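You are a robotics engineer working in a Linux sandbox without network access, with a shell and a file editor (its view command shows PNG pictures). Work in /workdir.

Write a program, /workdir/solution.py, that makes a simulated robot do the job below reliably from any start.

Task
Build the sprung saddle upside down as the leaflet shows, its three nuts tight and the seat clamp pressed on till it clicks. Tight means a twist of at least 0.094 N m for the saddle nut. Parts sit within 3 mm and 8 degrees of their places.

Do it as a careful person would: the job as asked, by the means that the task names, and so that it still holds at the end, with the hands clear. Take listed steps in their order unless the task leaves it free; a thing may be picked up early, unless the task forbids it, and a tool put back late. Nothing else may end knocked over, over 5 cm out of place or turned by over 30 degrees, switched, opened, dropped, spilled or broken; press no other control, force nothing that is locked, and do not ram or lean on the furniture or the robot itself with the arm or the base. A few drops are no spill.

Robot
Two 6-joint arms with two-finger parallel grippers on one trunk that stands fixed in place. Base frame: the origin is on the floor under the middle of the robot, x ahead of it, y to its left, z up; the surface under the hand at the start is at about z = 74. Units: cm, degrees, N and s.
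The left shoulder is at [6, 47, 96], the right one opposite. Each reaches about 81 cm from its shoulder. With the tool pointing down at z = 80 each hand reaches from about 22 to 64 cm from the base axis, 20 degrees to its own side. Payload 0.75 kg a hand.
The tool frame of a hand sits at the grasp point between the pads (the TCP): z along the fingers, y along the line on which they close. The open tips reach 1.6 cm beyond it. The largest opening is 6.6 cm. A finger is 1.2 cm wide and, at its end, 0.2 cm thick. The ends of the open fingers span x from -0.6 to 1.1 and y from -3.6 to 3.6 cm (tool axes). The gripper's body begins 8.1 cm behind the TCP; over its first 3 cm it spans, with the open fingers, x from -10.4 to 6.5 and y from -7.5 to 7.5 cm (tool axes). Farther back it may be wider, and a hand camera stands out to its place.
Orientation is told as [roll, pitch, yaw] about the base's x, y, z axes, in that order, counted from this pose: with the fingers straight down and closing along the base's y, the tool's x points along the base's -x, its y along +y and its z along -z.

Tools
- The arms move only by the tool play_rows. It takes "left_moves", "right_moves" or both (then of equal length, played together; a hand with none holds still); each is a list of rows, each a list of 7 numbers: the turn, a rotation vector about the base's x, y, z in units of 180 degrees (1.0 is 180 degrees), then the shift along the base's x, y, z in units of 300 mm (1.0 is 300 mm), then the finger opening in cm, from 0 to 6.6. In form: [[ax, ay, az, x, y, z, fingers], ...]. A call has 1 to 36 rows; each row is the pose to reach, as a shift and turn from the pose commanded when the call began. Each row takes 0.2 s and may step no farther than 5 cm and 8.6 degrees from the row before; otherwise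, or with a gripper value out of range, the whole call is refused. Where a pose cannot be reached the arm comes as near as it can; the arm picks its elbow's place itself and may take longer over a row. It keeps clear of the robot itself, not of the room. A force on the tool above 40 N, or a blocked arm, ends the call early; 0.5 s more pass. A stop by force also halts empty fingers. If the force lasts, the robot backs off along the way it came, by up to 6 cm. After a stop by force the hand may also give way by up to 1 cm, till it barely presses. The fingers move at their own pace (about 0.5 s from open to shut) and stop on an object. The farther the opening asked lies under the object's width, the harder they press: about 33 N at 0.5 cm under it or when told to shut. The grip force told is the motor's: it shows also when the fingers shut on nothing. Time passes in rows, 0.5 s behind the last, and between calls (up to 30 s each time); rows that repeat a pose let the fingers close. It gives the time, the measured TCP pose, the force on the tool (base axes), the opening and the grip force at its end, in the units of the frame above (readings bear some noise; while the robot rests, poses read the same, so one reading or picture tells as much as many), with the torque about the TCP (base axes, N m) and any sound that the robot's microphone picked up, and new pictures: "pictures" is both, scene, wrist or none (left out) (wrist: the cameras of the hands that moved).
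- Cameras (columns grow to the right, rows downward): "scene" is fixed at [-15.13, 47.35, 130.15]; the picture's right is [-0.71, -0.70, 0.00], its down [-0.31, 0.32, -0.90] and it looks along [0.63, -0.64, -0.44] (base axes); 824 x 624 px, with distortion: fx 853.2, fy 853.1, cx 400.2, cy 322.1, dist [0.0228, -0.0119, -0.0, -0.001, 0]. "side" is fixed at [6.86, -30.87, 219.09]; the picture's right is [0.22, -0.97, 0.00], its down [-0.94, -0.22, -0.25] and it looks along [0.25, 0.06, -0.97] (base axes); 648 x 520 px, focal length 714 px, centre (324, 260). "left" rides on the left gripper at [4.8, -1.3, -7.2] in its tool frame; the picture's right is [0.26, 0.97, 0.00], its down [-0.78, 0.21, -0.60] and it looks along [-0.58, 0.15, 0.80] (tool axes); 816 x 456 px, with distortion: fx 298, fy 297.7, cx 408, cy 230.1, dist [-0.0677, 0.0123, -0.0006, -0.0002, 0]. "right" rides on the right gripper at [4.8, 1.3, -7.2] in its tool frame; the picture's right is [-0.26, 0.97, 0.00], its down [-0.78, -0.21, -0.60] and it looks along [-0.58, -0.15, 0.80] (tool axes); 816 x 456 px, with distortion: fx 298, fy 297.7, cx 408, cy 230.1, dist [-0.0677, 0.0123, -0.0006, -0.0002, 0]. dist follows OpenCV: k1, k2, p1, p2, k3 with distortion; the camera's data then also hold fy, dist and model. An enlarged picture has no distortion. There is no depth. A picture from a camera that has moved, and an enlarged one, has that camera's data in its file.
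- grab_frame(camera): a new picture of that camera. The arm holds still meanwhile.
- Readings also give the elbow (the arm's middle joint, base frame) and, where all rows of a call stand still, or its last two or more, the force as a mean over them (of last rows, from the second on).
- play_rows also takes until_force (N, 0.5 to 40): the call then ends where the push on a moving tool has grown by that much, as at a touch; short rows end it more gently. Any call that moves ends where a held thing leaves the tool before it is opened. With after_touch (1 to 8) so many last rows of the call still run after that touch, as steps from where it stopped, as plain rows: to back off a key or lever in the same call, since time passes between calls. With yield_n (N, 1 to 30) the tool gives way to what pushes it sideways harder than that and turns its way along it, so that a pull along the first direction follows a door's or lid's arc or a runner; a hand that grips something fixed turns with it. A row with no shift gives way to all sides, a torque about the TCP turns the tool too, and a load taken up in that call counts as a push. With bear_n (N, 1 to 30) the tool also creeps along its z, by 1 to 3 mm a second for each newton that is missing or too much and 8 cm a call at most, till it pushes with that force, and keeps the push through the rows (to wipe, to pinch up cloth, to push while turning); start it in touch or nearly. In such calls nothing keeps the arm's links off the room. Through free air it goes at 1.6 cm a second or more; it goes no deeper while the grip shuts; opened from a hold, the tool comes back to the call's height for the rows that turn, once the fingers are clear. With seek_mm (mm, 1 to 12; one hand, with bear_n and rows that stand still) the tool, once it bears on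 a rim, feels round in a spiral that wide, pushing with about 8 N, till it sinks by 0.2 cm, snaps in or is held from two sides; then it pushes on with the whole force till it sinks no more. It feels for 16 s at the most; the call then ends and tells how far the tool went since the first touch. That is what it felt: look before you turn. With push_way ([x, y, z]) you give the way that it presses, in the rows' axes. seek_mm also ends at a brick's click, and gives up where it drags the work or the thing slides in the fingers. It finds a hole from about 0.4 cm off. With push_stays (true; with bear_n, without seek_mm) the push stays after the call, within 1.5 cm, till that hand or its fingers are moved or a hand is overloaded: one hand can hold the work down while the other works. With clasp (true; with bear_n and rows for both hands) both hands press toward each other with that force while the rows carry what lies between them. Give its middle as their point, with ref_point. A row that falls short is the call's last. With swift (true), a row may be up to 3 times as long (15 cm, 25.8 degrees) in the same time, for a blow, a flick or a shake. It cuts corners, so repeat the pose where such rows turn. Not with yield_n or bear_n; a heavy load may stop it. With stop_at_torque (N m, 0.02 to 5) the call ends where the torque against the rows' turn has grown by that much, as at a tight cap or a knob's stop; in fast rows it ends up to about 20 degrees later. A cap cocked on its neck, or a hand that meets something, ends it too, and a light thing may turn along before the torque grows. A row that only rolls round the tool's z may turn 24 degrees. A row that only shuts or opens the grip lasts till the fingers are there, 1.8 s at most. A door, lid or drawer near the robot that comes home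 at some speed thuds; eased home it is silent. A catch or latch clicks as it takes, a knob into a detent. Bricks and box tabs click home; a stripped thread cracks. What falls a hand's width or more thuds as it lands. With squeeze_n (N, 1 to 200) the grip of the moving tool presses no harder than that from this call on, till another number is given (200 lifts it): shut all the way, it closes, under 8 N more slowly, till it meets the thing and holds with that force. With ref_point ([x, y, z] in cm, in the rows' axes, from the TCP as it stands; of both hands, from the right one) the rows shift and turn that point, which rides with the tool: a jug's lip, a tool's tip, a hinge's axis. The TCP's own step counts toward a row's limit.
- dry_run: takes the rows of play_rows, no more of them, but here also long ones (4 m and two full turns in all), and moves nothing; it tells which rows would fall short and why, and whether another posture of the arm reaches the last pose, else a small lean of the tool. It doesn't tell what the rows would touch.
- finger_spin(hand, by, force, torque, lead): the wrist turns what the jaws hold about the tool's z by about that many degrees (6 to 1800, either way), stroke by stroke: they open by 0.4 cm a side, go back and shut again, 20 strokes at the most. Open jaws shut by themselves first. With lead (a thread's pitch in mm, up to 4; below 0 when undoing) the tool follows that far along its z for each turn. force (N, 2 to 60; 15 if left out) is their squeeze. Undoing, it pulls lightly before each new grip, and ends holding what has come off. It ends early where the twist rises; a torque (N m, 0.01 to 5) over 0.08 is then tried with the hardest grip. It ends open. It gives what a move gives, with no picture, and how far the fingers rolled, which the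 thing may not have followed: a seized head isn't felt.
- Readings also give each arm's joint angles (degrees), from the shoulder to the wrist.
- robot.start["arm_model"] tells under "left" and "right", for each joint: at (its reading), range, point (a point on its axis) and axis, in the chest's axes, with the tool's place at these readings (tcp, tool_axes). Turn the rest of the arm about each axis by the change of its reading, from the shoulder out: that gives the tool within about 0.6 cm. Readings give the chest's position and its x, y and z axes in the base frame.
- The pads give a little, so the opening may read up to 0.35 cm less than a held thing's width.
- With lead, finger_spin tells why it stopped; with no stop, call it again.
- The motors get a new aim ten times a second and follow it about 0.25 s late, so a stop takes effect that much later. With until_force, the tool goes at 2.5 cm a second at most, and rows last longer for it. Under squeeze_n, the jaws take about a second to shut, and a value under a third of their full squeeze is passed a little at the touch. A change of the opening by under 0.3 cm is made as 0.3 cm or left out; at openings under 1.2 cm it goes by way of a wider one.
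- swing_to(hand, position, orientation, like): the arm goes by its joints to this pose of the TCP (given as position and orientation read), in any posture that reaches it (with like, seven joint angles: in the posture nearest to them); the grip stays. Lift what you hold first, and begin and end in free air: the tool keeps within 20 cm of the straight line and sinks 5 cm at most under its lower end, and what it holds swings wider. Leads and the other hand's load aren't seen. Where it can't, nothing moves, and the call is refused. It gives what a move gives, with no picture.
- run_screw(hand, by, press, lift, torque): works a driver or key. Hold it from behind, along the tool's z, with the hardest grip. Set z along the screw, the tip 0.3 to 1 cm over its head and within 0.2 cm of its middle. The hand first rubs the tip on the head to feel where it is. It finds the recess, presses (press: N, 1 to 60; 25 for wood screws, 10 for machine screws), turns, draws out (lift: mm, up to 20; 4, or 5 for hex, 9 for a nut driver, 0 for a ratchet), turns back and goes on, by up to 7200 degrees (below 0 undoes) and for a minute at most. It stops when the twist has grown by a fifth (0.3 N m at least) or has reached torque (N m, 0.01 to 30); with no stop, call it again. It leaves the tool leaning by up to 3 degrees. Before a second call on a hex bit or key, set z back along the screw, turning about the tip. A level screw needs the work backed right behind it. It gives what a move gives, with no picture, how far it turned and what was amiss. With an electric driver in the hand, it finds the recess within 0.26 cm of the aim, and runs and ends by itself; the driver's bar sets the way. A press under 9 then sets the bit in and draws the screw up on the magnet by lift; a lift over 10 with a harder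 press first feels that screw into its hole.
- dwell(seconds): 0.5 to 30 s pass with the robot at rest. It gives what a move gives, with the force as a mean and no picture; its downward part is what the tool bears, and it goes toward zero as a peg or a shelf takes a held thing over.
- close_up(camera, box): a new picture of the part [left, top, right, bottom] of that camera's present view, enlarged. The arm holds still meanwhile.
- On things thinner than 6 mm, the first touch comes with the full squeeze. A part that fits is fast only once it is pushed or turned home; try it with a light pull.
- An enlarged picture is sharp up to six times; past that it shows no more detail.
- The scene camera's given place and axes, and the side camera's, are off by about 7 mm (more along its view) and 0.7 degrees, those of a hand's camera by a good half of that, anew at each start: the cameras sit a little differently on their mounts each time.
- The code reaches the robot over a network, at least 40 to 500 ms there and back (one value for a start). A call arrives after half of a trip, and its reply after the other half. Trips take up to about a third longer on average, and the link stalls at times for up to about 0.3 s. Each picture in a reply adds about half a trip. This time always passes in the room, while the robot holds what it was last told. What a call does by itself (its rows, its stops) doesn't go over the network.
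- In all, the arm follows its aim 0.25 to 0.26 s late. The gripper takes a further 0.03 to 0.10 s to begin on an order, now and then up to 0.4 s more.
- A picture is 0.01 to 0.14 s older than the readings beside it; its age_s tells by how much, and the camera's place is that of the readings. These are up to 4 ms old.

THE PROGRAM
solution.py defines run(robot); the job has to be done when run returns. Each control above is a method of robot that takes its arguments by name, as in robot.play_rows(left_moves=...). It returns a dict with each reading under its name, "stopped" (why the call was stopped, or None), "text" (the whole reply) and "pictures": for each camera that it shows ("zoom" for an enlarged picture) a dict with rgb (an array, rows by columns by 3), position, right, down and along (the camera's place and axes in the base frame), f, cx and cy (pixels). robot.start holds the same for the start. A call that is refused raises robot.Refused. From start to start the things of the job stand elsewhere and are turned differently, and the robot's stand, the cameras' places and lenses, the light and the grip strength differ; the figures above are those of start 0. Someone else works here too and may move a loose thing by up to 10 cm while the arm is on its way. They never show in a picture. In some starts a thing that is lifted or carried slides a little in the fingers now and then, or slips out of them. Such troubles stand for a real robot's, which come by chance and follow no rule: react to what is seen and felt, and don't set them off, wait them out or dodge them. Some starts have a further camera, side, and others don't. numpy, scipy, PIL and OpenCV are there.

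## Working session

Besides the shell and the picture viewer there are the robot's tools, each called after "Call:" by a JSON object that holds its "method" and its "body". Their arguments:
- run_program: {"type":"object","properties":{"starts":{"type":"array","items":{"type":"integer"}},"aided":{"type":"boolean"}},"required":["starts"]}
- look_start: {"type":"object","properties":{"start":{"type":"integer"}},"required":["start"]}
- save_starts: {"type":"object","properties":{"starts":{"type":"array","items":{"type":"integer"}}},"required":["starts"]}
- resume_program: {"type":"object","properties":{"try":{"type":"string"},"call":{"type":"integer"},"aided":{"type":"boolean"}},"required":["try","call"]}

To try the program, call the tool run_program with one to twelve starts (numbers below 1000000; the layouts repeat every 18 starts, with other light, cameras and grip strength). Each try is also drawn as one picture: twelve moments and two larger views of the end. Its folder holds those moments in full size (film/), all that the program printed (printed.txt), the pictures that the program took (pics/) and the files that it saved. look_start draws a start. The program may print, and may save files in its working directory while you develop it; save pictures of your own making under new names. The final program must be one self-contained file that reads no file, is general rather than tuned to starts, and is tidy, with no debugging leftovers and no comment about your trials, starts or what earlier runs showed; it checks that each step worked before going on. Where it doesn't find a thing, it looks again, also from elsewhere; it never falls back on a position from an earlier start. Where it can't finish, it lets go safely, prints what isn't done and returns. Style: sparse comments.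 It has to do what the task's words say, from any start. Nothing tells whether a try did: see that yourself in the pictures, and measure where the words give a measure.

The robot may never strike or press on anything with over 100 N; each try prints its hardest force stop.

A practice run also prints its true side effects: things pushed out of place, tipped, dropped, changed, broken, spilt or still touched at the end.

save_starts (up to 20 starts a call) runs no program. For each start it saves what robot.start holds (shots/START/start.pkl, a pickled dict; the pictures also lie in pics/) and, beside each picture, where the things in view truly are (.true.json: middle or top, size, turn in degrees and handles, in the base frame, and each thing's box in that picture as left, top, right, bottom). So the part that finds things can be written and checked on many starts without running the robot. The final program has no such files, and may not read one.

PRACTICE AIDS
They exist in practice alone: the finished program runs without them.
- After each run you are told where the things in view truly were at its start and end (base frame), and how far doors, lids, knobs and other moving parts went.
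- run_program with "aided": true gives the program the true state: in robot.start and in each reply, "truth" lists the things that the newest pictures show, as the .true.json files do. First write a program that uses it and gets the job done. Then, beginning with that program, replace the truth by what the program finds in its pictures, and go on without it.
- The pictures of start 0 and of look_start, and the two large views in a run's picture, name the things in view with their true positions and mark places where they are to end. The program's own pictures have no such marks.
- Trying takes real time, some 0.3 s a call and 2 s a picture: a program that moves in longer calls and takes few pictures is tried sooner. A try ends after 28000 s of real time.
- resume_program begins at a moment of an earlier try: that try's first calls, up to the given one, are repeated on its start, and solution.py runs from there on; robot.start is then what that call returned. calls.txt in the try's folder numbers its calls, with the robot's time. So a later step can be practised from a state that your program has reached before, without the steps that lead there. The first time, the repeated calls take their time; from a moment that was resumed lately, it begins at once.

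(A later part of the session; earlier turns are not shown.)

Call:
{"method": "run_program", "body": {"starts": [540,541,542,543,544,545,546,547,548,551,553,556], "aided": true}}

```text
start 540: the program ran to its end; ended at 1676 s after 899 calls; force stops 0; side effects: none; picture: runs/034_start540/film.png
truly, at the start (base frame, cm): spring cushion middle [56.8, 17.6, 74.4], turned 20.0 degrees; coil spring middle [37.9, 12.9, 76.5], turned 81.0 degrees; saddle washer middle [41.0, 7.0, 75.8], turned -90.0 degrees; spring cushion middle [46.1, -0.2, 75.3], turned 178.0 degrees; coil spring middle [53.6, -2.2, 77.4], turned -112.0 degrees; saddle washer middle [41.0, 1.5, 75.8], turned -90.0 degrees; nose spacer middle [29.6, 1.1, 76.4], turned 64.0 degrees; rail frame middle [43.1, -55.3, 75.2], turned -15.0 degrees; saddle nut middle [34.0, 7.0, 76.0], turned -90.0 degrees; saddle nut middle [34.0, 1.5, 76.0], turned -90.0 degrees; saddle nut middle [34.0, -4.0, 76.0], turned -90.0 degrees; seat clamp middle [38.4, -37.5, 76.3], turned 100.0 degrees; saddle top middle [44.1, -21.0, 80.5], turned -90.0 degrees; saddle board middle [44.5, -22.0, 76.4], turned -90.0 degrees
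truly, at the end (base frame, cm): spring cushion middle [51.3, -15.5, 78.9], turned -40.0 degrees; coil spring middle [51.3, -15.6, 81.8], turned 99.0 degrees; saddle washer middle [51.3, -15.5, 84.9], turned -108.0 degrees; spring cushion middle [51.3, -27.1, 78.9], turned 163.0 degrees; coil spring middle [51.3, -27.1, 81.8], turned -112.0 degrees; saddle washer middle [51.3, -27.1, 84.9], turned -139.0 degrees; nose spacer middle [35.3, -21.3, 80.0], turned -2.0 degrees; rail frame middle [43.3, -21.3, 83.2], turned -90.0 degrees; saddle nut middle [35.3, -21.4, 82.3], turned -150.0 degrees; saddle nut middle [51.3, -27.1, 85.3], turned 137.0 degrees; saddle nut middle [51.3, -15.5, 85.3], turned -80.0 degrees; seat clamp middle [43.9, -21.3, 85.7], turned -91.0 degrees; saddle board middle [44.3, -22.2, 76.4], turned -90.0 degrees; saddle top middle [43.8, -21.3, 80.5], turned -90.0 degrees
[291 501s] >> the rail frame did not go on
[555 983s] >> nut on the left stud: tightened with 0.22 N m
[706 1292s] >> nut on the right stud: tightened with 0.22 N m
[830 1560s] >> nut on the nose stud: tightened with 0.25 N m

start 541: the program ran to its end; ended at 1421 s after 808 calls; force stops 0; side effects: none; picture: runs/034_start541/film.png
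truly, at the start (base frame, cm): spring cushion middle [27.0, 22.2, 74.4], turned -61.0 degrees; coil spring middle [60.2, 12.3, 75.7], turned 89.0 degrees; saddle washer middle [36.0, 12.0, 75.8], turned -90.0 degrees; spring cushion middle [36.6, -0.3, 75.3], turned -68.0 degrees; coil spring middle [46.6, 0.6, 77.4], turned 21.0 degrees; saddle washer middle [36.0, 6.5, 75.8], turned -90.0 degrees; nose spacer middle [37.5, -28.9, 76.4], turned 139.0 degrees; rail frame middle [39.5, -46.4, 75.3], turned 128.0 degrees; saddle nut middle [29.0, 12.0, 76.0], turned -90.0 degrees; saddle nut middle [29.0, 6.5, 76.0], turned -90.0 degrees; saddle nut middle [29.0, 1.0, 76.0], turned -90.0 degrees; seat clamp middle [29.5, -29.5, 76.6], turned -90.0 degrees; saddle top middle [39.1, -16.0, 80.5], turned -90.0 degrees; saddle board middle [39.5, -17.0, 76.4], turned -90.0 degrees; saddle leaflet middle [68.8, -13.9, 87.3], turned -92.0 degrees
truly, at the end (base frame, cm): spring cushion middle [45.9, -10.4, 78.9], turned 103.0 degrees; coil spring middle [46.0, -10.4, 81.8], turned 161.0 degrees; saddle washer middle [45.9, -10.4, 84.9], turned -130.0 degrees; spring cushion middle [46.0, -22.0, 78.9], turned -82.0 degrees; coil spring middle [46.0, -22.0, 81.8], turned -9.0 degrees; saddle washer middle [46.0, -22.0, 84.9], turned -131.0 degrees; nose spacer middle [30.0, -16.3, 80.0], turned 170.0 degrees; rail frame middle [38.0, -16.2, 83.2], turned -90.0 degrees; saddle nut middle [30.0, -16.3, 82.3], turned 64.0 degrees; saddle nut middle [46.1, -22.0, 85.3], turned -158.0 degrees; saddle nut middle [46.0, -10.4, 85.3], turned 156.0 degrees; seat clamp middle [38.6, -16.2, 85.7], turned -90.0 degrees
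[494 820s] >> nut on the left stud: tightened with 0.20 N m
[630 1086s] >> nut on the right stud: tightened with 0.21 N m
[756 1340s] >> nut on the nose stud: tightened with 0.25 N m

start 542: the program ran to its end; ended at 1579 s after 1041 calls; force stops 0; side effects: none; picture: runs/034_start542/film.png
truly, at the start (base frame, cm): spring cushion middle [47.8, 25.6, 74.4], turned -10.0 degrees; coil spring middle [49.3, 19.4, 77.4], turned 103.0 degrees; saddle washer middle [41.0, 17.0, 75.8], turned -90.0 degrees; spring cushion middle [48.6, 6.9, 75.3], turned 32.0 degrees; coil spring middle [55.7, 8.7, 77.4], turned -90.0 degrees; saddle washer middle [41.0, 11.5, 75.8], turned -90.0 degrees; nose spacer middle [30.7, 7.3, 76.4], turned 20.0 degrees; rail frame middle [49.3, -40.6, 74.9], turned 10.0 degrees; saddle nut middle [34.0, 17.0, 76.0], turned -90.0 degrees; saddle nut middle [34.0, 11.5, 76.0], turned -90.0 degrees; saddle nut middle [34.0, 6.0, 76.0], turned -90.0 degrees; seat clamp middle [30.6, -29.1, 76.4], turned -51.0 degrees; saddle top middle [44.1, -11.0, 80.5], turned -90.0 degrees; saddle board middle [44.5, -12.0, 76.4], turned -90.0 degrees
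truly, at the end (base frame, cm): spring cushion middle [51.4, -5.1, 78.9], turned 64.0 degrees; coil spring middle [51.2, -16.7, 81.8], turned 40.0 degrees; saddle washer middle [51.3, -5.1, 84.9], turned 160.0 degrees; spring cushion middle [51.2, -16.7, 78.9], turned -26.0 degrees; coil spring middle [51.4, -5.2, 81.8], turned -136.0 degrees; saddle washer middle [51.2, -16.7, 84.9], turned -144.0 degrees; nose spacer middle [35.3, -10.8, 80.0], turned 7.0 degrees; rail frame middle [43.3, -10.9, 83.2], turned -91.0 degrees; saddle nut middle [35.3, -10.8, 82.3], turned 81.0 degrees; saddle nut middle [51.3, -16.7, 85.3], turned -180.0 degrees; saddle nut middle [51.4, -5.1, 85.3], turned -152.0 degrees; seat clamp middle [43.9, -10.9, 85.7], turned 89.0 degrees
[305 440s] >> the right arm cannot reach
[673 959s] >> nut on the left stud: tightened with 0.21 N m
[820 1209s] >> nut on the right stud: tightened with 0.21 N m
[960 1470s] >> nut on the nose stud: tightened with 0.24 N m

start 543: the program ran to its end; ended at 2117 s after 1424 calls; force stops 0; side effects: none; picture: runs/034_start543/film.png
truly, at the start (base frame, cm): spring cushion middle [39.7, 32.3, 74.4], turned 131.0 degrees; coil spring middle [55.3, 33.3, 76.5], turned -68.0 degrees; saddle washer middle [41.0, 22.0, 75.8], turned -90.0 degrees; spring cushion middle [50.4, 11.5, 75.3], turned 103.0 degrees; coil spring middle [56.1, 8.9, 77.4], turned 86.0 degrees; saddle washer middle [41.0, 16.5, 75.8], turned -90.0 degrees; nose spacer middle [27.5, 19.1, 75.0], turned -90.0 degrees; rail frame middle [41.2, -35.9, 75.4], turned -118.0 degrees; saddle nut middle [34.0, 22.0, 76.0], turned -90.0 degrees; saddle nut middle [34.0, 16.5, 76.0], turned -90.0 degrees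; saddle nut middle [34.0, 11.0, 76.0], turned -90.0 degrees; seat clamp middle [32.1, -20.6, 76.3], turned 29.0 degrees; saddle top middle [44.1, -6.0, 80.5], turned -90.0 degrees; saddle board middle [44.5, -7.0, 76.4], turned -90.0 degrees; saddle leaflet middle [74.3, 0.4, 87.3], turned -98.0 degrees
truly, at the end (base frame, cm): spring cushion middle [51.4, -11.8, 78.9], turned 108.0 degrees; coil spring middle [51.4, -11.8, 81.8], turned -139.0 degrees; saddle washer middle [51.4, -11.8, 84.9], turned -167.0 degrees; spring cushion middle [51.6, -0.3, 78.9], turned 131.0 degrees; coil spring middle [51.6, -0.3, 81.8], turned 84.0 degrees; saddle washer middle [51.6, -0.3, 84.9], turned -13.0 degrees; nose spacer middle [35.5, -5.8, 80.0], turned -118.0 degrees; rail frame middle [43.5, -5.9, 83.2], turned -91.0 degrees; saddle nut middle [35.5, -5.8, 82.3], turned -57.0 degrees; saddle nut middle [51.4, -11.9, 85.3], turned -109.0 degrees; saddle nut middle [51.6, -0.3, 85.3], turned -136.0 degrees; seat clamp middle [44.1, -5.9, 85.7], turned 89.0 degrees
[78 150s] >> the cushion is not where it was
[384 569s] >> the fingers missed the washer
[392 575s] >> the washer lies otherwise than it seemed
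[558 803s] >> the nut is not seen on its stud
[935 1323s] >> the nut is not seen on its stud
[1062 1494s] >> nut on the left stud: tightened with 0.22 N m
[1235 1790s] >> nut on the right stud: tightened with 0.22 N m
[1374 2046s] >> nut on the nose stud: tightened with 0.24 N m
[1380 2056s] >> the seat clamp lies otherwise than it seemed

start 544: the program ran to its end; ended at 1468 s after 971 calls; force stops 0; side effects: none; picture: runs/034_start544/film.png
truly, at the start (base frame, cm): spring cushion middle [52.5, 14.2, 75.3], turned 118.0 degrees; coil spring middle [32.0, 23.9, 76.5], turned -108.0 degrees; saddle washer middle [36.0, 12.0, 75.8], turned -90.0 degrees; spring cushion middle [40.4, -1.8, 75.3], turned -21.0 degrees; coil spring middle [50.7, 5.2, 77.4], turned 113.0 degrees; saddle washer middle [36.0, 6.5, 75.8], turned -90.0 degrees; nose spacer middle [22.6, 6.4, 75.0], turned 93.0 degrees; rail frame middle [39.3, -49.6, 75.3], turned -93.0 degrees; saddle nut middle [29.0, 12.0, 76.0], turned -90.0 degrees; saddle nut middle [29.0, 6.5, 76.0], turned -90.0 degrees; saddle nut middle [29.0, 1.0, 76.0], turned -90.0 degrees; seat clamp middle [29.8, -34.9, 76.3], turned -144.0 degrees; saddle top middle [39.1, -16.0, 80.5], turned -90.0 degrees; saddle board middle [39.5, -17.0, 76.4], turned -90.0 degrees; saddle leaflet middle [69.2, -11.3, 87.3], turned -95.0 degrees
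truly, at the end (base frame, cm): spring cushion middle [45.8, -10.5, 78.9], turned 87.0 degrees; coil spring middle [45.8, -10.5, 81.8], turned 148.0 degrees; saddle washer middle [45.8, -10.4, 84.9], turned -141.0 degrees; spring cushion middle [45.8, -22.0, 78.9], turned -50.0 degrees; coil spring middle [45.8, -22.1, 81.8], turned 22.0 degrees; saddle washer middle [45.8, -22.0, 84.9], turned -122.0 degrees; nose spacer middle [29.8, -16.3, 80.0], turned -47.0 degrees; rail frame middle [37.8, -16.2, 83.2], turned -90.0 degrees; saddle nut middle [29.8, -16.3, 82.3], turned -156.0 degrees; saddle nut middle [45.8, -22.0, 85.3], turned -144.0 degrees; saddle nut middle [45.8, -10.4, 85.3], turned 172.0 degrees; seat clamp middle [38.4, -16.3, 85.7], turned -90.0 degrees
[542 786s] >> nut on the left stud: tightened with 0.21 N m
[672 1018s] >> nut on the right stud: tightened with 0.24 N m
[801 1250s] >> nut on the nose stud: tightened with 0.24 N m
[866 1332s] >> the seat clamp did not go on
[887 1356s] >> the seat clamp did not go on
[911 1389s] >> the seat clamp did not go on

start 545: the program ran to its end; ended at 1438 s after 906 calls; force stops 0; side effects: none; picture: runs/034_start545/film.png
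truly, at the start (base frame, cm): spring cushion middle [45.5, 14.3, 74.4], turned 61.0 degrees; coil spring middle [58.4, 15.5, 75.7], turned 1.0 degrees; saddle washer middle [41.0, 7.0, 75.8], turned -90.0 degrees; spring cushion middle [43.7, -7.4, 75.3], turned 169.0 degrees; coil spring middle [55.2, -6.5, 77.4], turned -71.0 degrees; saddle washer middle [41.0, 1.5, 75.8], turned -90.0 degrees; nose spacer middle [28.0, -4.4, 75.0], turned -88.0 degrees; rail frame middle [45.0, -56.3, 74.9], turned -11.0 degrees; saddle nut middle [34.0, 7.0, 76.0], turned -90.0 degrees; saddle nut middle [34.0, 1.5, 76.0], turned -90.0 degrees; saddle nut middle [34.0, -4.0, 76.0], turned -90.0 degrees; seat clamp middle [30.6, -37.6, 76.4], turned -134.0 degrees; saddle top middle [44.1, -21.0, 80.5], turned -90.0 degrees; saddle board middle [44.5, -22.0, 76.4], turned -90.0 degrees
truly, at the end (base frame, cm): spring cushion middle [51.9, -15.5, 78.9], turned 15.0 degrees; coil spring middle [51.9, -15.5, 81.8], turned -148.0 degrees; saddle washer middle [51.9, -15.5, 84.9], turned -139.0 degrees; spring cushion middle [51.6, -27.1, 78.9], turned 137.0 degrees; coil spring middle [51.6, -27.1, 81.8], turned 168.0 degrees; saddle washer middle [51.6, -27.1, 84.9], turned -125.0 degrees; nose spacer middle [35.8, -20.9, 80.0], turned -67.0 degrees; rail frame middle [43.8, -21.1, 83.2], turned -91.0 degrees; saddle nut middle [35.8, -20.9, 82.3], turned -176.0 degrees; saddle nut middle [51.7, -27.1, 85.3], turned -160.0 degrees; saddle nut middle [51.9, -15.5, 85.3], turned -154.0 degrees; seat clamp middle [44.4, -21.1, 85.7], turned -92.0 degrees; saddle board middle [44.4, -22.0, 76.4], turned -90.0 degrees; saddle top middle [44.2, -21.1, 80.5], turned -91.0 degrees
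[531 809s] >> nut on the left stud: tightened with 0.21 N m
[674 1068s] >> nut on the right stud: tightened with 0.21 N m
[732 1167s] >> the nut is not seen on its stud
[748 1196s] >> the nut is not seen on its stud
[754 1201s] >> the nut is not seen on its stud
[760 1207s] >> the nut is not seen on its stud
[766 1213s] >> the nut is not seen on its stud
[772 1218s] >> the nut is not seen on its stud
[842 1358s] >> nut on the nose stud: tightened with 0.24 N m

start 546: the program ran to its end; ended at 1483 s after 780 calls; force stops 0; side effects: none; picture: runs/034_start546/film.png
truly, at the start (base frame, cm): spring cushion middle [38.7, 22.7, 74.4], turned 96.0 degrees; coil spring middle [51.9, 19.8, 75.8], turned 4.0 degrees; saddle washer middle [36.0, 12.0, 75.8], turned -90.0 degrees; spring cushion middle [45.7, -2.0, 75.3], turned 177.0 degrees; coil spring middle [50.7, 3.7, 77.4], turned -90.0 degrees; saddle washer middle [36.0, 6.5, 75.8], turned -90.0 degrees; nose spacer middle [37.3, -2.6, 76.4], turned -113.0 degrees; rail frame middle [42.8, -45.8, 75.0], turned 178.0 degrees; saddle nut middle [29.0, 12.0, 76.0], turned -90.0 degrees; saddle nut middle [29.0, 6.5, 76.0], turned -90.0 degrees; saddle nut middle [29.0, 1.0, 76.0], turned -90.0 degrees; seat clamp middle [29.5, -29.5, 76.6], turned -90.0 degrees; saddle top middle [39.1, -16.0, 80.5], turned -90.0 degrees; saddle board middle [39.5, -17.0, 76.4], turned -90.0 degrees
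truly, at the end (base frame, cm): spring cushion middle [46.9, -10.6, 78.9], turned -56.0 degrees; coil spring middle [47.0, -10.7, 81.8], turned -82.0 degrees; saddle washer middle [46.9, -10.6, 84.9], turned -105.0 degrees; spring cushion middle [46.7, -22.2, 78.9], turned 162.0 degrees; coil spring middle [46.7, -22.2, 81.8], turned -31.0 degrees; saddle washer middle [46.7, -22.2, 84.9], turned -124.0 degrees; nose spacer middle [30.8, -16.1, 80.0], turned -99.0 degrees; rail frame middle [38.9, -16.3, 83.2], turned -91.0 degrees; saddle nut middle [30.9, -16.1, 82.3], turned -72.0 degrees; saddle nut middle [46.8, -22.2, 85.3], turned 172.0 degrees; saddle nut middle [47.0, -10.6, 85.3], turned -134.0 degrees; seat clamp middle [39.5, -16.3, 85.7], turned -91.0 degrees
[483 873s] >> nut on the left stud: tightened with 0.21 N m
[610 1145s] >> nut on the right stud: tightened with 0.24 N m
[735 1410s] >> nut on the nose stud: tightened with 0.24 N m

start 547: the program ran to its end; ended at 1784 s after 1043 calls; force stops 0; side effects: none; picture: runs/034_start547/film.png
truly, at the start (base frame, cm): spring cushion middle [58.4, 25.2, 74.4], turned -173.0 degrees; coil spring middle [42.2, 22.9, 76.5], turned 77.0 degrees; saddle washer middle [41.0, 17.0, 75.8], turned -90.0 degrees; spring cushion middle [44.7, 6.3, 75.3], turned 95.0 degrees; coil spring middle [54.4, 9.9, 77.4], turned 61.0 degrees; saddle washer middle [41.0, 11.5, 75.8], turned -90.0 degrees; nose spacer middle [41.9, -23.7, 76.4], turned -104.0 degrees; rail frame middle [46.7, -44.0, 74.9], turned -8.0 degrees; saddle nut middle [34.0, 17.0, 76.0], turned -90.0 degrees; saddle nut middle [34.0, 11.5, 76.0], turned -90.0 degrees; saddle nut middle [34.0, 6.0, 76.0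], turned -90.0 degrees; seat clamp middle [32.6, -30.8, 76.3], turned -69.0 degrees; saddle top middle [44.1, -11.0, 80.5], turned -90.0 degrees; saddle board middle [44.5, -12.0, 76.4], turned -90.0 degrees
truly, at the end (base frame, cm): spring cushion middle [52.0, -5.5, 78.9], turned 109.0 degrees; coil spring middle [51.7, -17.0, 81.8], turned -15.0 degrees; saddle washer middle [52.0, -5.4, 84.9], turned 156.0 degrees; spring cushion middle [51.7, -17.0, 78.9], turned 93.0 degrees; coil spring middle [52.0, -5.4, 81.8], turned 13.0 degrees; saddle washer middle [51.7, -17.1, 84.9], turned -152.0 degrees; nose spacer middle [35.9, -10.8, 80.0], turned -46.0 degrees; rail frame middle [43.9, -11.0, 83.2], turned -92.0 degrees; saddle nut middle [35.9, -10.8, 82.3], turned 19.0 degrees; saddle nut middle [51.7, -17.0, 85.3], turned -148.0 degrees; saddle nut middle [52.0, -5.5, 85.3], turned -155.0 degrees; seat clamp middle [44.5, -11.1, 85.7], turned -92.0 degrees
[148 259s] >> the spring is not where it was
[663 1072s] >> nut on the left stud: tightened with 0.21 N m
[810 1347s] >> nut on the right stud: tightened with 0.21 N m
[947 1642s] >> nut on the nose stud: tightened with 0.24 N m

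start 548: the program ran to its end; ended at 2099 s after 1181 calls; force stops 0; side effects: none; picture: runs/034_start548/film.png
truly, at the start (base frame, cm): spring cushion middle [52.6, 15.1, 75.3], turned 12.0 degrees; coil spring middle [39.6, 19.8, 76.5], turned 135.0 degrees; saddle washer middle [46.0, 12.0, 75.8], turned -90.0 degrees; spring cushion middle [54.2, 1.5, 75.3], turned 0.0 degrees; coil spring middle [59.9, -0.6, 77.4], turned 104.0 degrees; saddle washer middle [46.0, 6.5, 75.8], turned -90.0 degrees; nose spacer middle [31.7, -17.7, 75.0], turned -89.0 degrees; rail frame middle [43.8, -44.5, 75.4], turned -70.0 degrees; saddle nut middle [39.0, 12.0, 76.0], turned -90.0 degrees; saddle nut middle [39.0, 6.5, 76.0], turned -90.0 degrees; saddle nut middle [39.0, 1.0, 76.0], turned -90.0 degrees; seat clamp middle [39.5, -29.5, 76.6], turned -90.0 degrees; saddle top middle [49.1, -16.0, 80.5], turned -90.0 degrees; saddle board middle [49.5, -17.0, 76.4], turned -90.0 degrees
truly, at the end (base frame, cm): spring cushion middle [57.0, -10.8, 78.9], turned -52.0 degrees; coil spring middle [56.5, -22.4, 81.8], turned 28.0 degrees; saddle washer middle [57.1, -10.7, 84.9], turned -149.0 degrees; spring cushion middle [56.4, -22.4, 78.9], turned 43.0 degrees; coil spring middle [57.0, -10.8, 81.8], turned -76.0 degrees; saddle washer middle [56.5, -22.3, 84.9], turned -129.0 degrees; nose spacer middle [40.8, -15.7, 80.0], turned 37.0 degrees; rail frame middle [48.7, -16.1, 83.2], turned -93.0 degrees; saddle nut middle [40.8, -15.8, 82.3], turned -63.0 degrees; saddle nut middle [57.1, -10.8, 85.3], turned -153.0 degrees; saddle nut middle [56.5, -22.4, 85.3], turned 169.0 degrees; seat clamp middle [49.3, -16.2, 85.7],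 turned -93.0 degrees
[261 482s] >> the spring is not where it was
[463 798s] >> the washer lies otherwise than it seemed
[472 816s] >> the washer is not where it was
[489 854s] >> the washer lies otherwise than it seemed
[498 872s] >> the washer is not where it was
[682 1188s] >> the nut is not seen on its stud
[798 1384s] >> nut on the left stud: tightened with 0.23 N m
[978 1721s] >> nut on the right stud: tightened with 0.19 N m
[1135 2026s] >> nut on the nose stud: tightened with 0.19 N m

start 551: the program ran to its end; ended at 1817 s after 1247 calls; force stops 0; side effects: none; picture: runs/034_start551/film.png
truly, at the start (base frame, cm): spring cushion middle [53.0, 16.5, 75.3], turned -90.0 degrees; coil spring middle [58.2, 22.9, 76.5], turned 77.0 degrees; saddle washer middle [46.0, 17.0, 75.8], turned -90.0 degrees; spring cushion middle [52.2, 3.9, 75.3], turned 2.0 degrees; coil spring middle [59.7, 10.2, 77.4], turned 31.0 degrees; saddle washer middle [46.0, 11.5, 75.8], turned -90.0 degrees; nose spacer middle [32.4, -16.8, 75.0], turned 90.0 degrees; rail frame middle [47.6, -44.1, 75.2], turned -7.0 degrees; saddle nut middle [39.0, 17.0, 76.0], turned -90.0 degrees; saddle nut middle [39.0, 11.5, 76.0], turned -90.0 degrees; saddle nut middle [39.0, 6.0, 76.0], turned -90.0 degrees; seat clamp middle [39.5, -24.5, 76.6], turned -90.0 degrees; saddle top middle [49.1, -11.0, 80.5], turned -90.0 degrees; saddle board middle [49.5, -12.0, 76.4], turned -90.0 degrees
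truly, at the end (base frame, cm): spring cushion middle [57.2, -5.9, 78.9], turned -94.0 degrees; coil spring middle [56.6, -17.4, 81.8], turned 17.0 degrees; saddle washer middle [57.3, -5.8, 84.9], turned 47.0 degrees; spring cushion middle [56.6, -17.4, 78.9], turned 45.0 degrees; coil spring middle [57.2, -5.9, 81.8], turned -16.0 degrees; saddle washer middle [56.6, -17.4, 84.9], turned -77.0 degrees; nose spacer middle [40.9, -10.8, 80.0], turned -149.0 degrees; rail frame middle [49.0, -11.2, 83.2], turned -93.0 degrees; saddle nut middle [41.0, -10.8, 82.3], turned 120.0 degrees; saddle nut middle [56.7, -17.4, 85.3], turned -165.0 degrees; saddle nut middle [57.2, -5.8, 85.3], turned -160.0 degrees; seat clamp middle [49.6, -11.2, 85.7], turned -93.0 degrees
[516 719s] >> the nut is not seen on its stud
[905 1240s] >> nut on the left stud: tightened with 0.18 N m
[1063 1506s] >> nut on the right stud: tightened with 0.25 N m
[1200 1755s] >> nut on the nose stud: tightened with 0.24 N m

start 553: the program ran to its end; ended at 1640 s after 983 calls; force stops 0; side effects: none; picture: runs/034_start553/film.png
truly, at the start (base frame, cm): spring cushion middle [40.2, 26.7, 74.4], turned -171.0 degrees; coil spring middle [47.9, 16.2, 77.4], turned 7.0 degrees; saddle washer middle [41.0, 17.0, 75.8], turned -90.0 degrees; spring cushion middle [48.0, 8.7, 75.3], turned -90.0 degrees; coil spring middle [57.4, 4.4, 77.4], turned -79.0 degrees; saddle washer middle [41.0, 11.5, 75.8], turned -90.0 degrees; nose spacer middle [41.0, 6.0, 76.4], turned -90.0 degrees; rail frame middle [46.9, -38.7, 75.8], turned 85.0 degrees; saddle nut middle [34.0, 17.0, 76.0], turned -90.0 degrees; saddle nut middle [34.0, 11.5, 76.0], turned -90.0 degrees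; saddle nut middle [34.0, 6.0, 76.0], turned -90.0 degrees; seat clamp middle [34.5, -24.5, 76.6], turned -90.0 degrees; saddle top middle [44.1, -11.0, 80.5], turned -90.0 degrees; saddle board middle [44.5, -12.0, 76.4], turned -90.0 degrees; saddle leaflet middle [73.4, -9.4, 87.3], turned -86.0 degrees
truly, at the end (base frame, cm): spring cushion middle [51.6, -17.4, 78.9], turned 36.0 degrees; coil spring middle [51.6, -17.4, 81.8], turned -27.0 degrees; saddle washer middle [52.3, -5.8, 84.9], turned 2.0 degrees; spring cushion middle [52.3, -5.8, 78.9], turned -168.0 degrees; coil spring middle [52.3, -5.8, 81.8], turned -83.0 degrees; saddle washer middle [51.6, -17.4, 84.9], turned -76.0 degrees; nose spacer middle [36.0, -10.7, 80.0], turned -59.0 degrees; rail frame middle [44.0, -11.2, 83.2], turned -93.0 degrees; saddle nut middle [36.0, -10.7, 82.3], turned 52.0 degrees; saddle nut middle [51.7, -17.4, 85.3], turned -146.0 degrees; saddle nut middle [52.3, -5.8, 85.3], turned -137.0 degrees; seat clamp middle [44.6, -11.2, 85.7], turned -93.0 degrees
[155 272s] >> the left arm stopped in row 8 (left hand): the held thing left the tool; the commanded pose is now the measured one
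[259 432s] >> the spacer lies otherwise than it seemed
[652 1030s] >> nut on the left stud: tightened with 0.24 N m
[685 1076s] >> the nut did not go on
[806 1308s] >> nut on the right stud: tightened with 0.24 N m
[937 1577s] >> nut on the nose stud: tightened with 0.24 N m

start 556: the program ran to its end; ended at 1466 s after 952 calls; force stops 0; side effects: none; picture: runs/034_start556/film.png
truly, at the start (base frame, cm): spring cushion middle [50.0, 6.8, 75.3], turned 156.0 degrees; coil spring middle [54.3, 14.9, 76.5], turned -76.0 degrees; saddle washer middle [36.0, 7.0, 75.8], turned -90.0 degrees; spring cushion middle [42.8, 4.3, 75.3], turned -21.0 degrees; coil spring middle [47.7, -6.5, 77.4], turned -177.0 degrees; saddle washer middle [36.0, 1.5, 75.8], turned -90.0 degrees; nose spacer middle [43.4, -7.6, 76.4], turned 84.0 degrees; rail frame middle [44.8, -55.3, 74.9], turned -12.0 degrees; saddle nut middle [29.0, 7.0, 76.0], turned -90.0 degrees; saddle nut middle [29.0, 1.5, 76.0], turned -90.0 degrees; saddle nut middle [29.0, -4.0, 76.0], turned -90.0 degrees; seat clamp middle [44.2, -37.7, 76.3], turned -91.0 degrees; saddle top middle [39.1, -21.0, 80.5], turned -90.0 degrees; saddle board middle [39.5, -22.0, 76.4], turned -90.0 degrees; saddle leaflet middle [66.5, -15.8, 87.3], turned -90.0 degrees
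truly, at the end (base frame, cm): spring cushion middle [46.4, -15.4, 78.9], turned 125.0 degrees; coil spring middle [46.4, -15.4, 81.8], turned -136.0 degrees; saddle washer middle [46.4, -15.4, 84.9], turned -125.0 degrees; spring cushion middle [46.4, -27.0, 78.9], turned -4.0 degrees; coil spring middle [46.4, -27.0, 81.8], turned 170.0 degrees; saddle washer middle [46.4, -27.0, 84.9], turned -122.0 degrees; nose spacer middle [30.4, -21.2, 80.0], turned 145.0 degrees; rail frame middle [38.4, -21.2, 83.2], turned -90.0 degrees; saddle nut middle [30.4, -21.2, 82.3], turned 172.0 degrees; saddle nut middle [46.4, -27.0, 85.3], turned -149.0 degrees; saddle nut middle [46.4, -15.4, 85.3], turned -156.0 degrees; seat clamp middle [39.0, -21.2, 85.7], turned -89.0 degrees; saddle top middle [38.8, -21.2, 80.5], turned -90.0 degrees; saddle board middle [39.4, -22.1, 76.4], turned -90.0 degrees
[523 774s] >> nut on the left stud: tightened with 0.21 N m
[682 1046s] >> nut on the right stud: tightened with 0.19 N m
[807 1282s] >> nut on the nose stud: tightened with 0.24 N m
[895 1390s] >> the seat clamp did not go on
[918 1419s] >> the seat clamp did not go on
```

```bash
cd /workdir; cat dev/lg.sh; dev/lg.sh 034_start545 715 790 | cut -c1-170; python -c "
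import cv2,numpy as np,glob
fs=[f for f in sorted(glob.glob('runs/034_start545/dbg/*nut.jpg')) if 720<int(f.split('/')[-1][:4])<790][:12]
ims=[cv2.resize(cv2.imread(f),(544,304)) for f in fs]
for im,f in zip(ims,fs): cv2.putText(im,f[-12:-8],(5,20),0,.6,(0,255,255),2)
ims+=[ims[0]*0]*(-len(ims)%3)
cv2.imwrite('/tmp/m.png',np.vstack([np.hstack(ims[i:i+3]) for i in range(0,len(ims),3)]))"
```

```text
#!/bin/bash
# run lo hi [extra grep -v pattern]
awk -v lo=$2 -v hi=$3 '{n=substr($1,2)+0; if(n>=lo&&n<=hi)print}' /workdir/runs/$1/log.txt | grep -Ev "${4:- reg [lr]}" | sed -E 's/ +/ /g; s/\[ /[/g; s/ \]/]/g; s/np.float64//g' | cut -c1-${W:-170}
[715 1123s] settled 3 [[0.2, 0.1, -0.4]]
[718 1138s] stroke 288 twist 0.051 open 1.25
[723 1144s] nut 0.64 behind 0.1 nut [-8.99 1.12 82.97] yaw 133 tilt 0.0 err [-0.09 0.02 -0.03] yaw -77.0 tilt 0
[724 1146s] settled 1 [[0.5, 0.3, -0.6]]
[727 1160s] stroke 301 twist 0.049 open 1.25
[732 1167s] reg FAILED saddle
[732 1167s] nut 0.1 behind None nut [-8.99 1.12 82.87] yaw -167 tilt 0.0 err [-0.19 0.22 -0.03] yaw -17.0 tilt 0
[732 1167s] >> the nut is not seen on its stud
[732 1167s] recover
[738 1172s] reg FAILED saddle
[738 1172s] nut 0.17 behind 0.1 nut [-8.92 0.92 82.87] yaw -167 tilt 0.0 err [-0.12 0.02 -0.03] yaw -17.0 tilt 0
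[740 1176s] settled 2 [[0.5, 0.5, -0.1]]
[743 1189s] stroke 301 twist -0.058 open 1.25
[748 1196s] nut 0.1 behind None nut [-8.89 0.59 82.77] yaw -107 tilt 0.0 err [-0.09 -0.21 -0.03] yaw 42.0 tilt 0
[748 1196s] >> the nut is not seen on its stud
[748 1196s] recover
[754 1201s] nut 0.08 behind None nut [-8.88 0.61 82.77] yaw -107 tilt 0.0 err [-0.08 -0.19 -0.03] yaw 42.0 tilt 0
[754 1201s] >> the nut is not seen on its stud
[754 1201s] recover
[760 1207s] nut 0.08 behind None nut [-8.88 0.62 82.77] yaw -107 tilt 0.0 err [-0.08 -0.18 -0.03] yaw 42.0 tilt 0
[760 1207s] >> the nut is not seen on its stud
[760 1207s] recover
[766 1213s] nut 0.08 behind None nut [-8.89 0.63 82.77] yaw -108 tilt 0.0 err [-0.09 -0.17 -0.03] yaw 42.0 tilt 0
[766 1213s] >> the nut is not seen on its stud
[766 1213s] recover
[772 1218s] nut 0.11 behind None nut [-8.89 0.62 82.77] yaw -108 tilt 0.0 err [-0.09 -0.18 -0.03] yaw 42.0 tilt 0
[772 1218s] >> the nut is not seen on its stud
[772 1218s] recover
[778 1224s] nut 0.09 behind -0.4 nut [-8.93 0.81 82.76] yaw -108 tilt 0.0 err [-0.13 0.01 -0.04] yaw 42.0 tilt 0
[780 1228s] settled 2 [[0.5, 0.7, -0.8]]
[783 1244s] stroke 301 twist 0.033 open 1.25
[788 1250s] nut 0.75 behind 0.2 nut [-8.92 0.82 82.65] yaw -48 tilt 0.0 err [-0.12 0.02 0.05] yaw 102.0 tilt 0
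[789 1252s] settled 1 [[0.0, 0.0, -0.3]]
```

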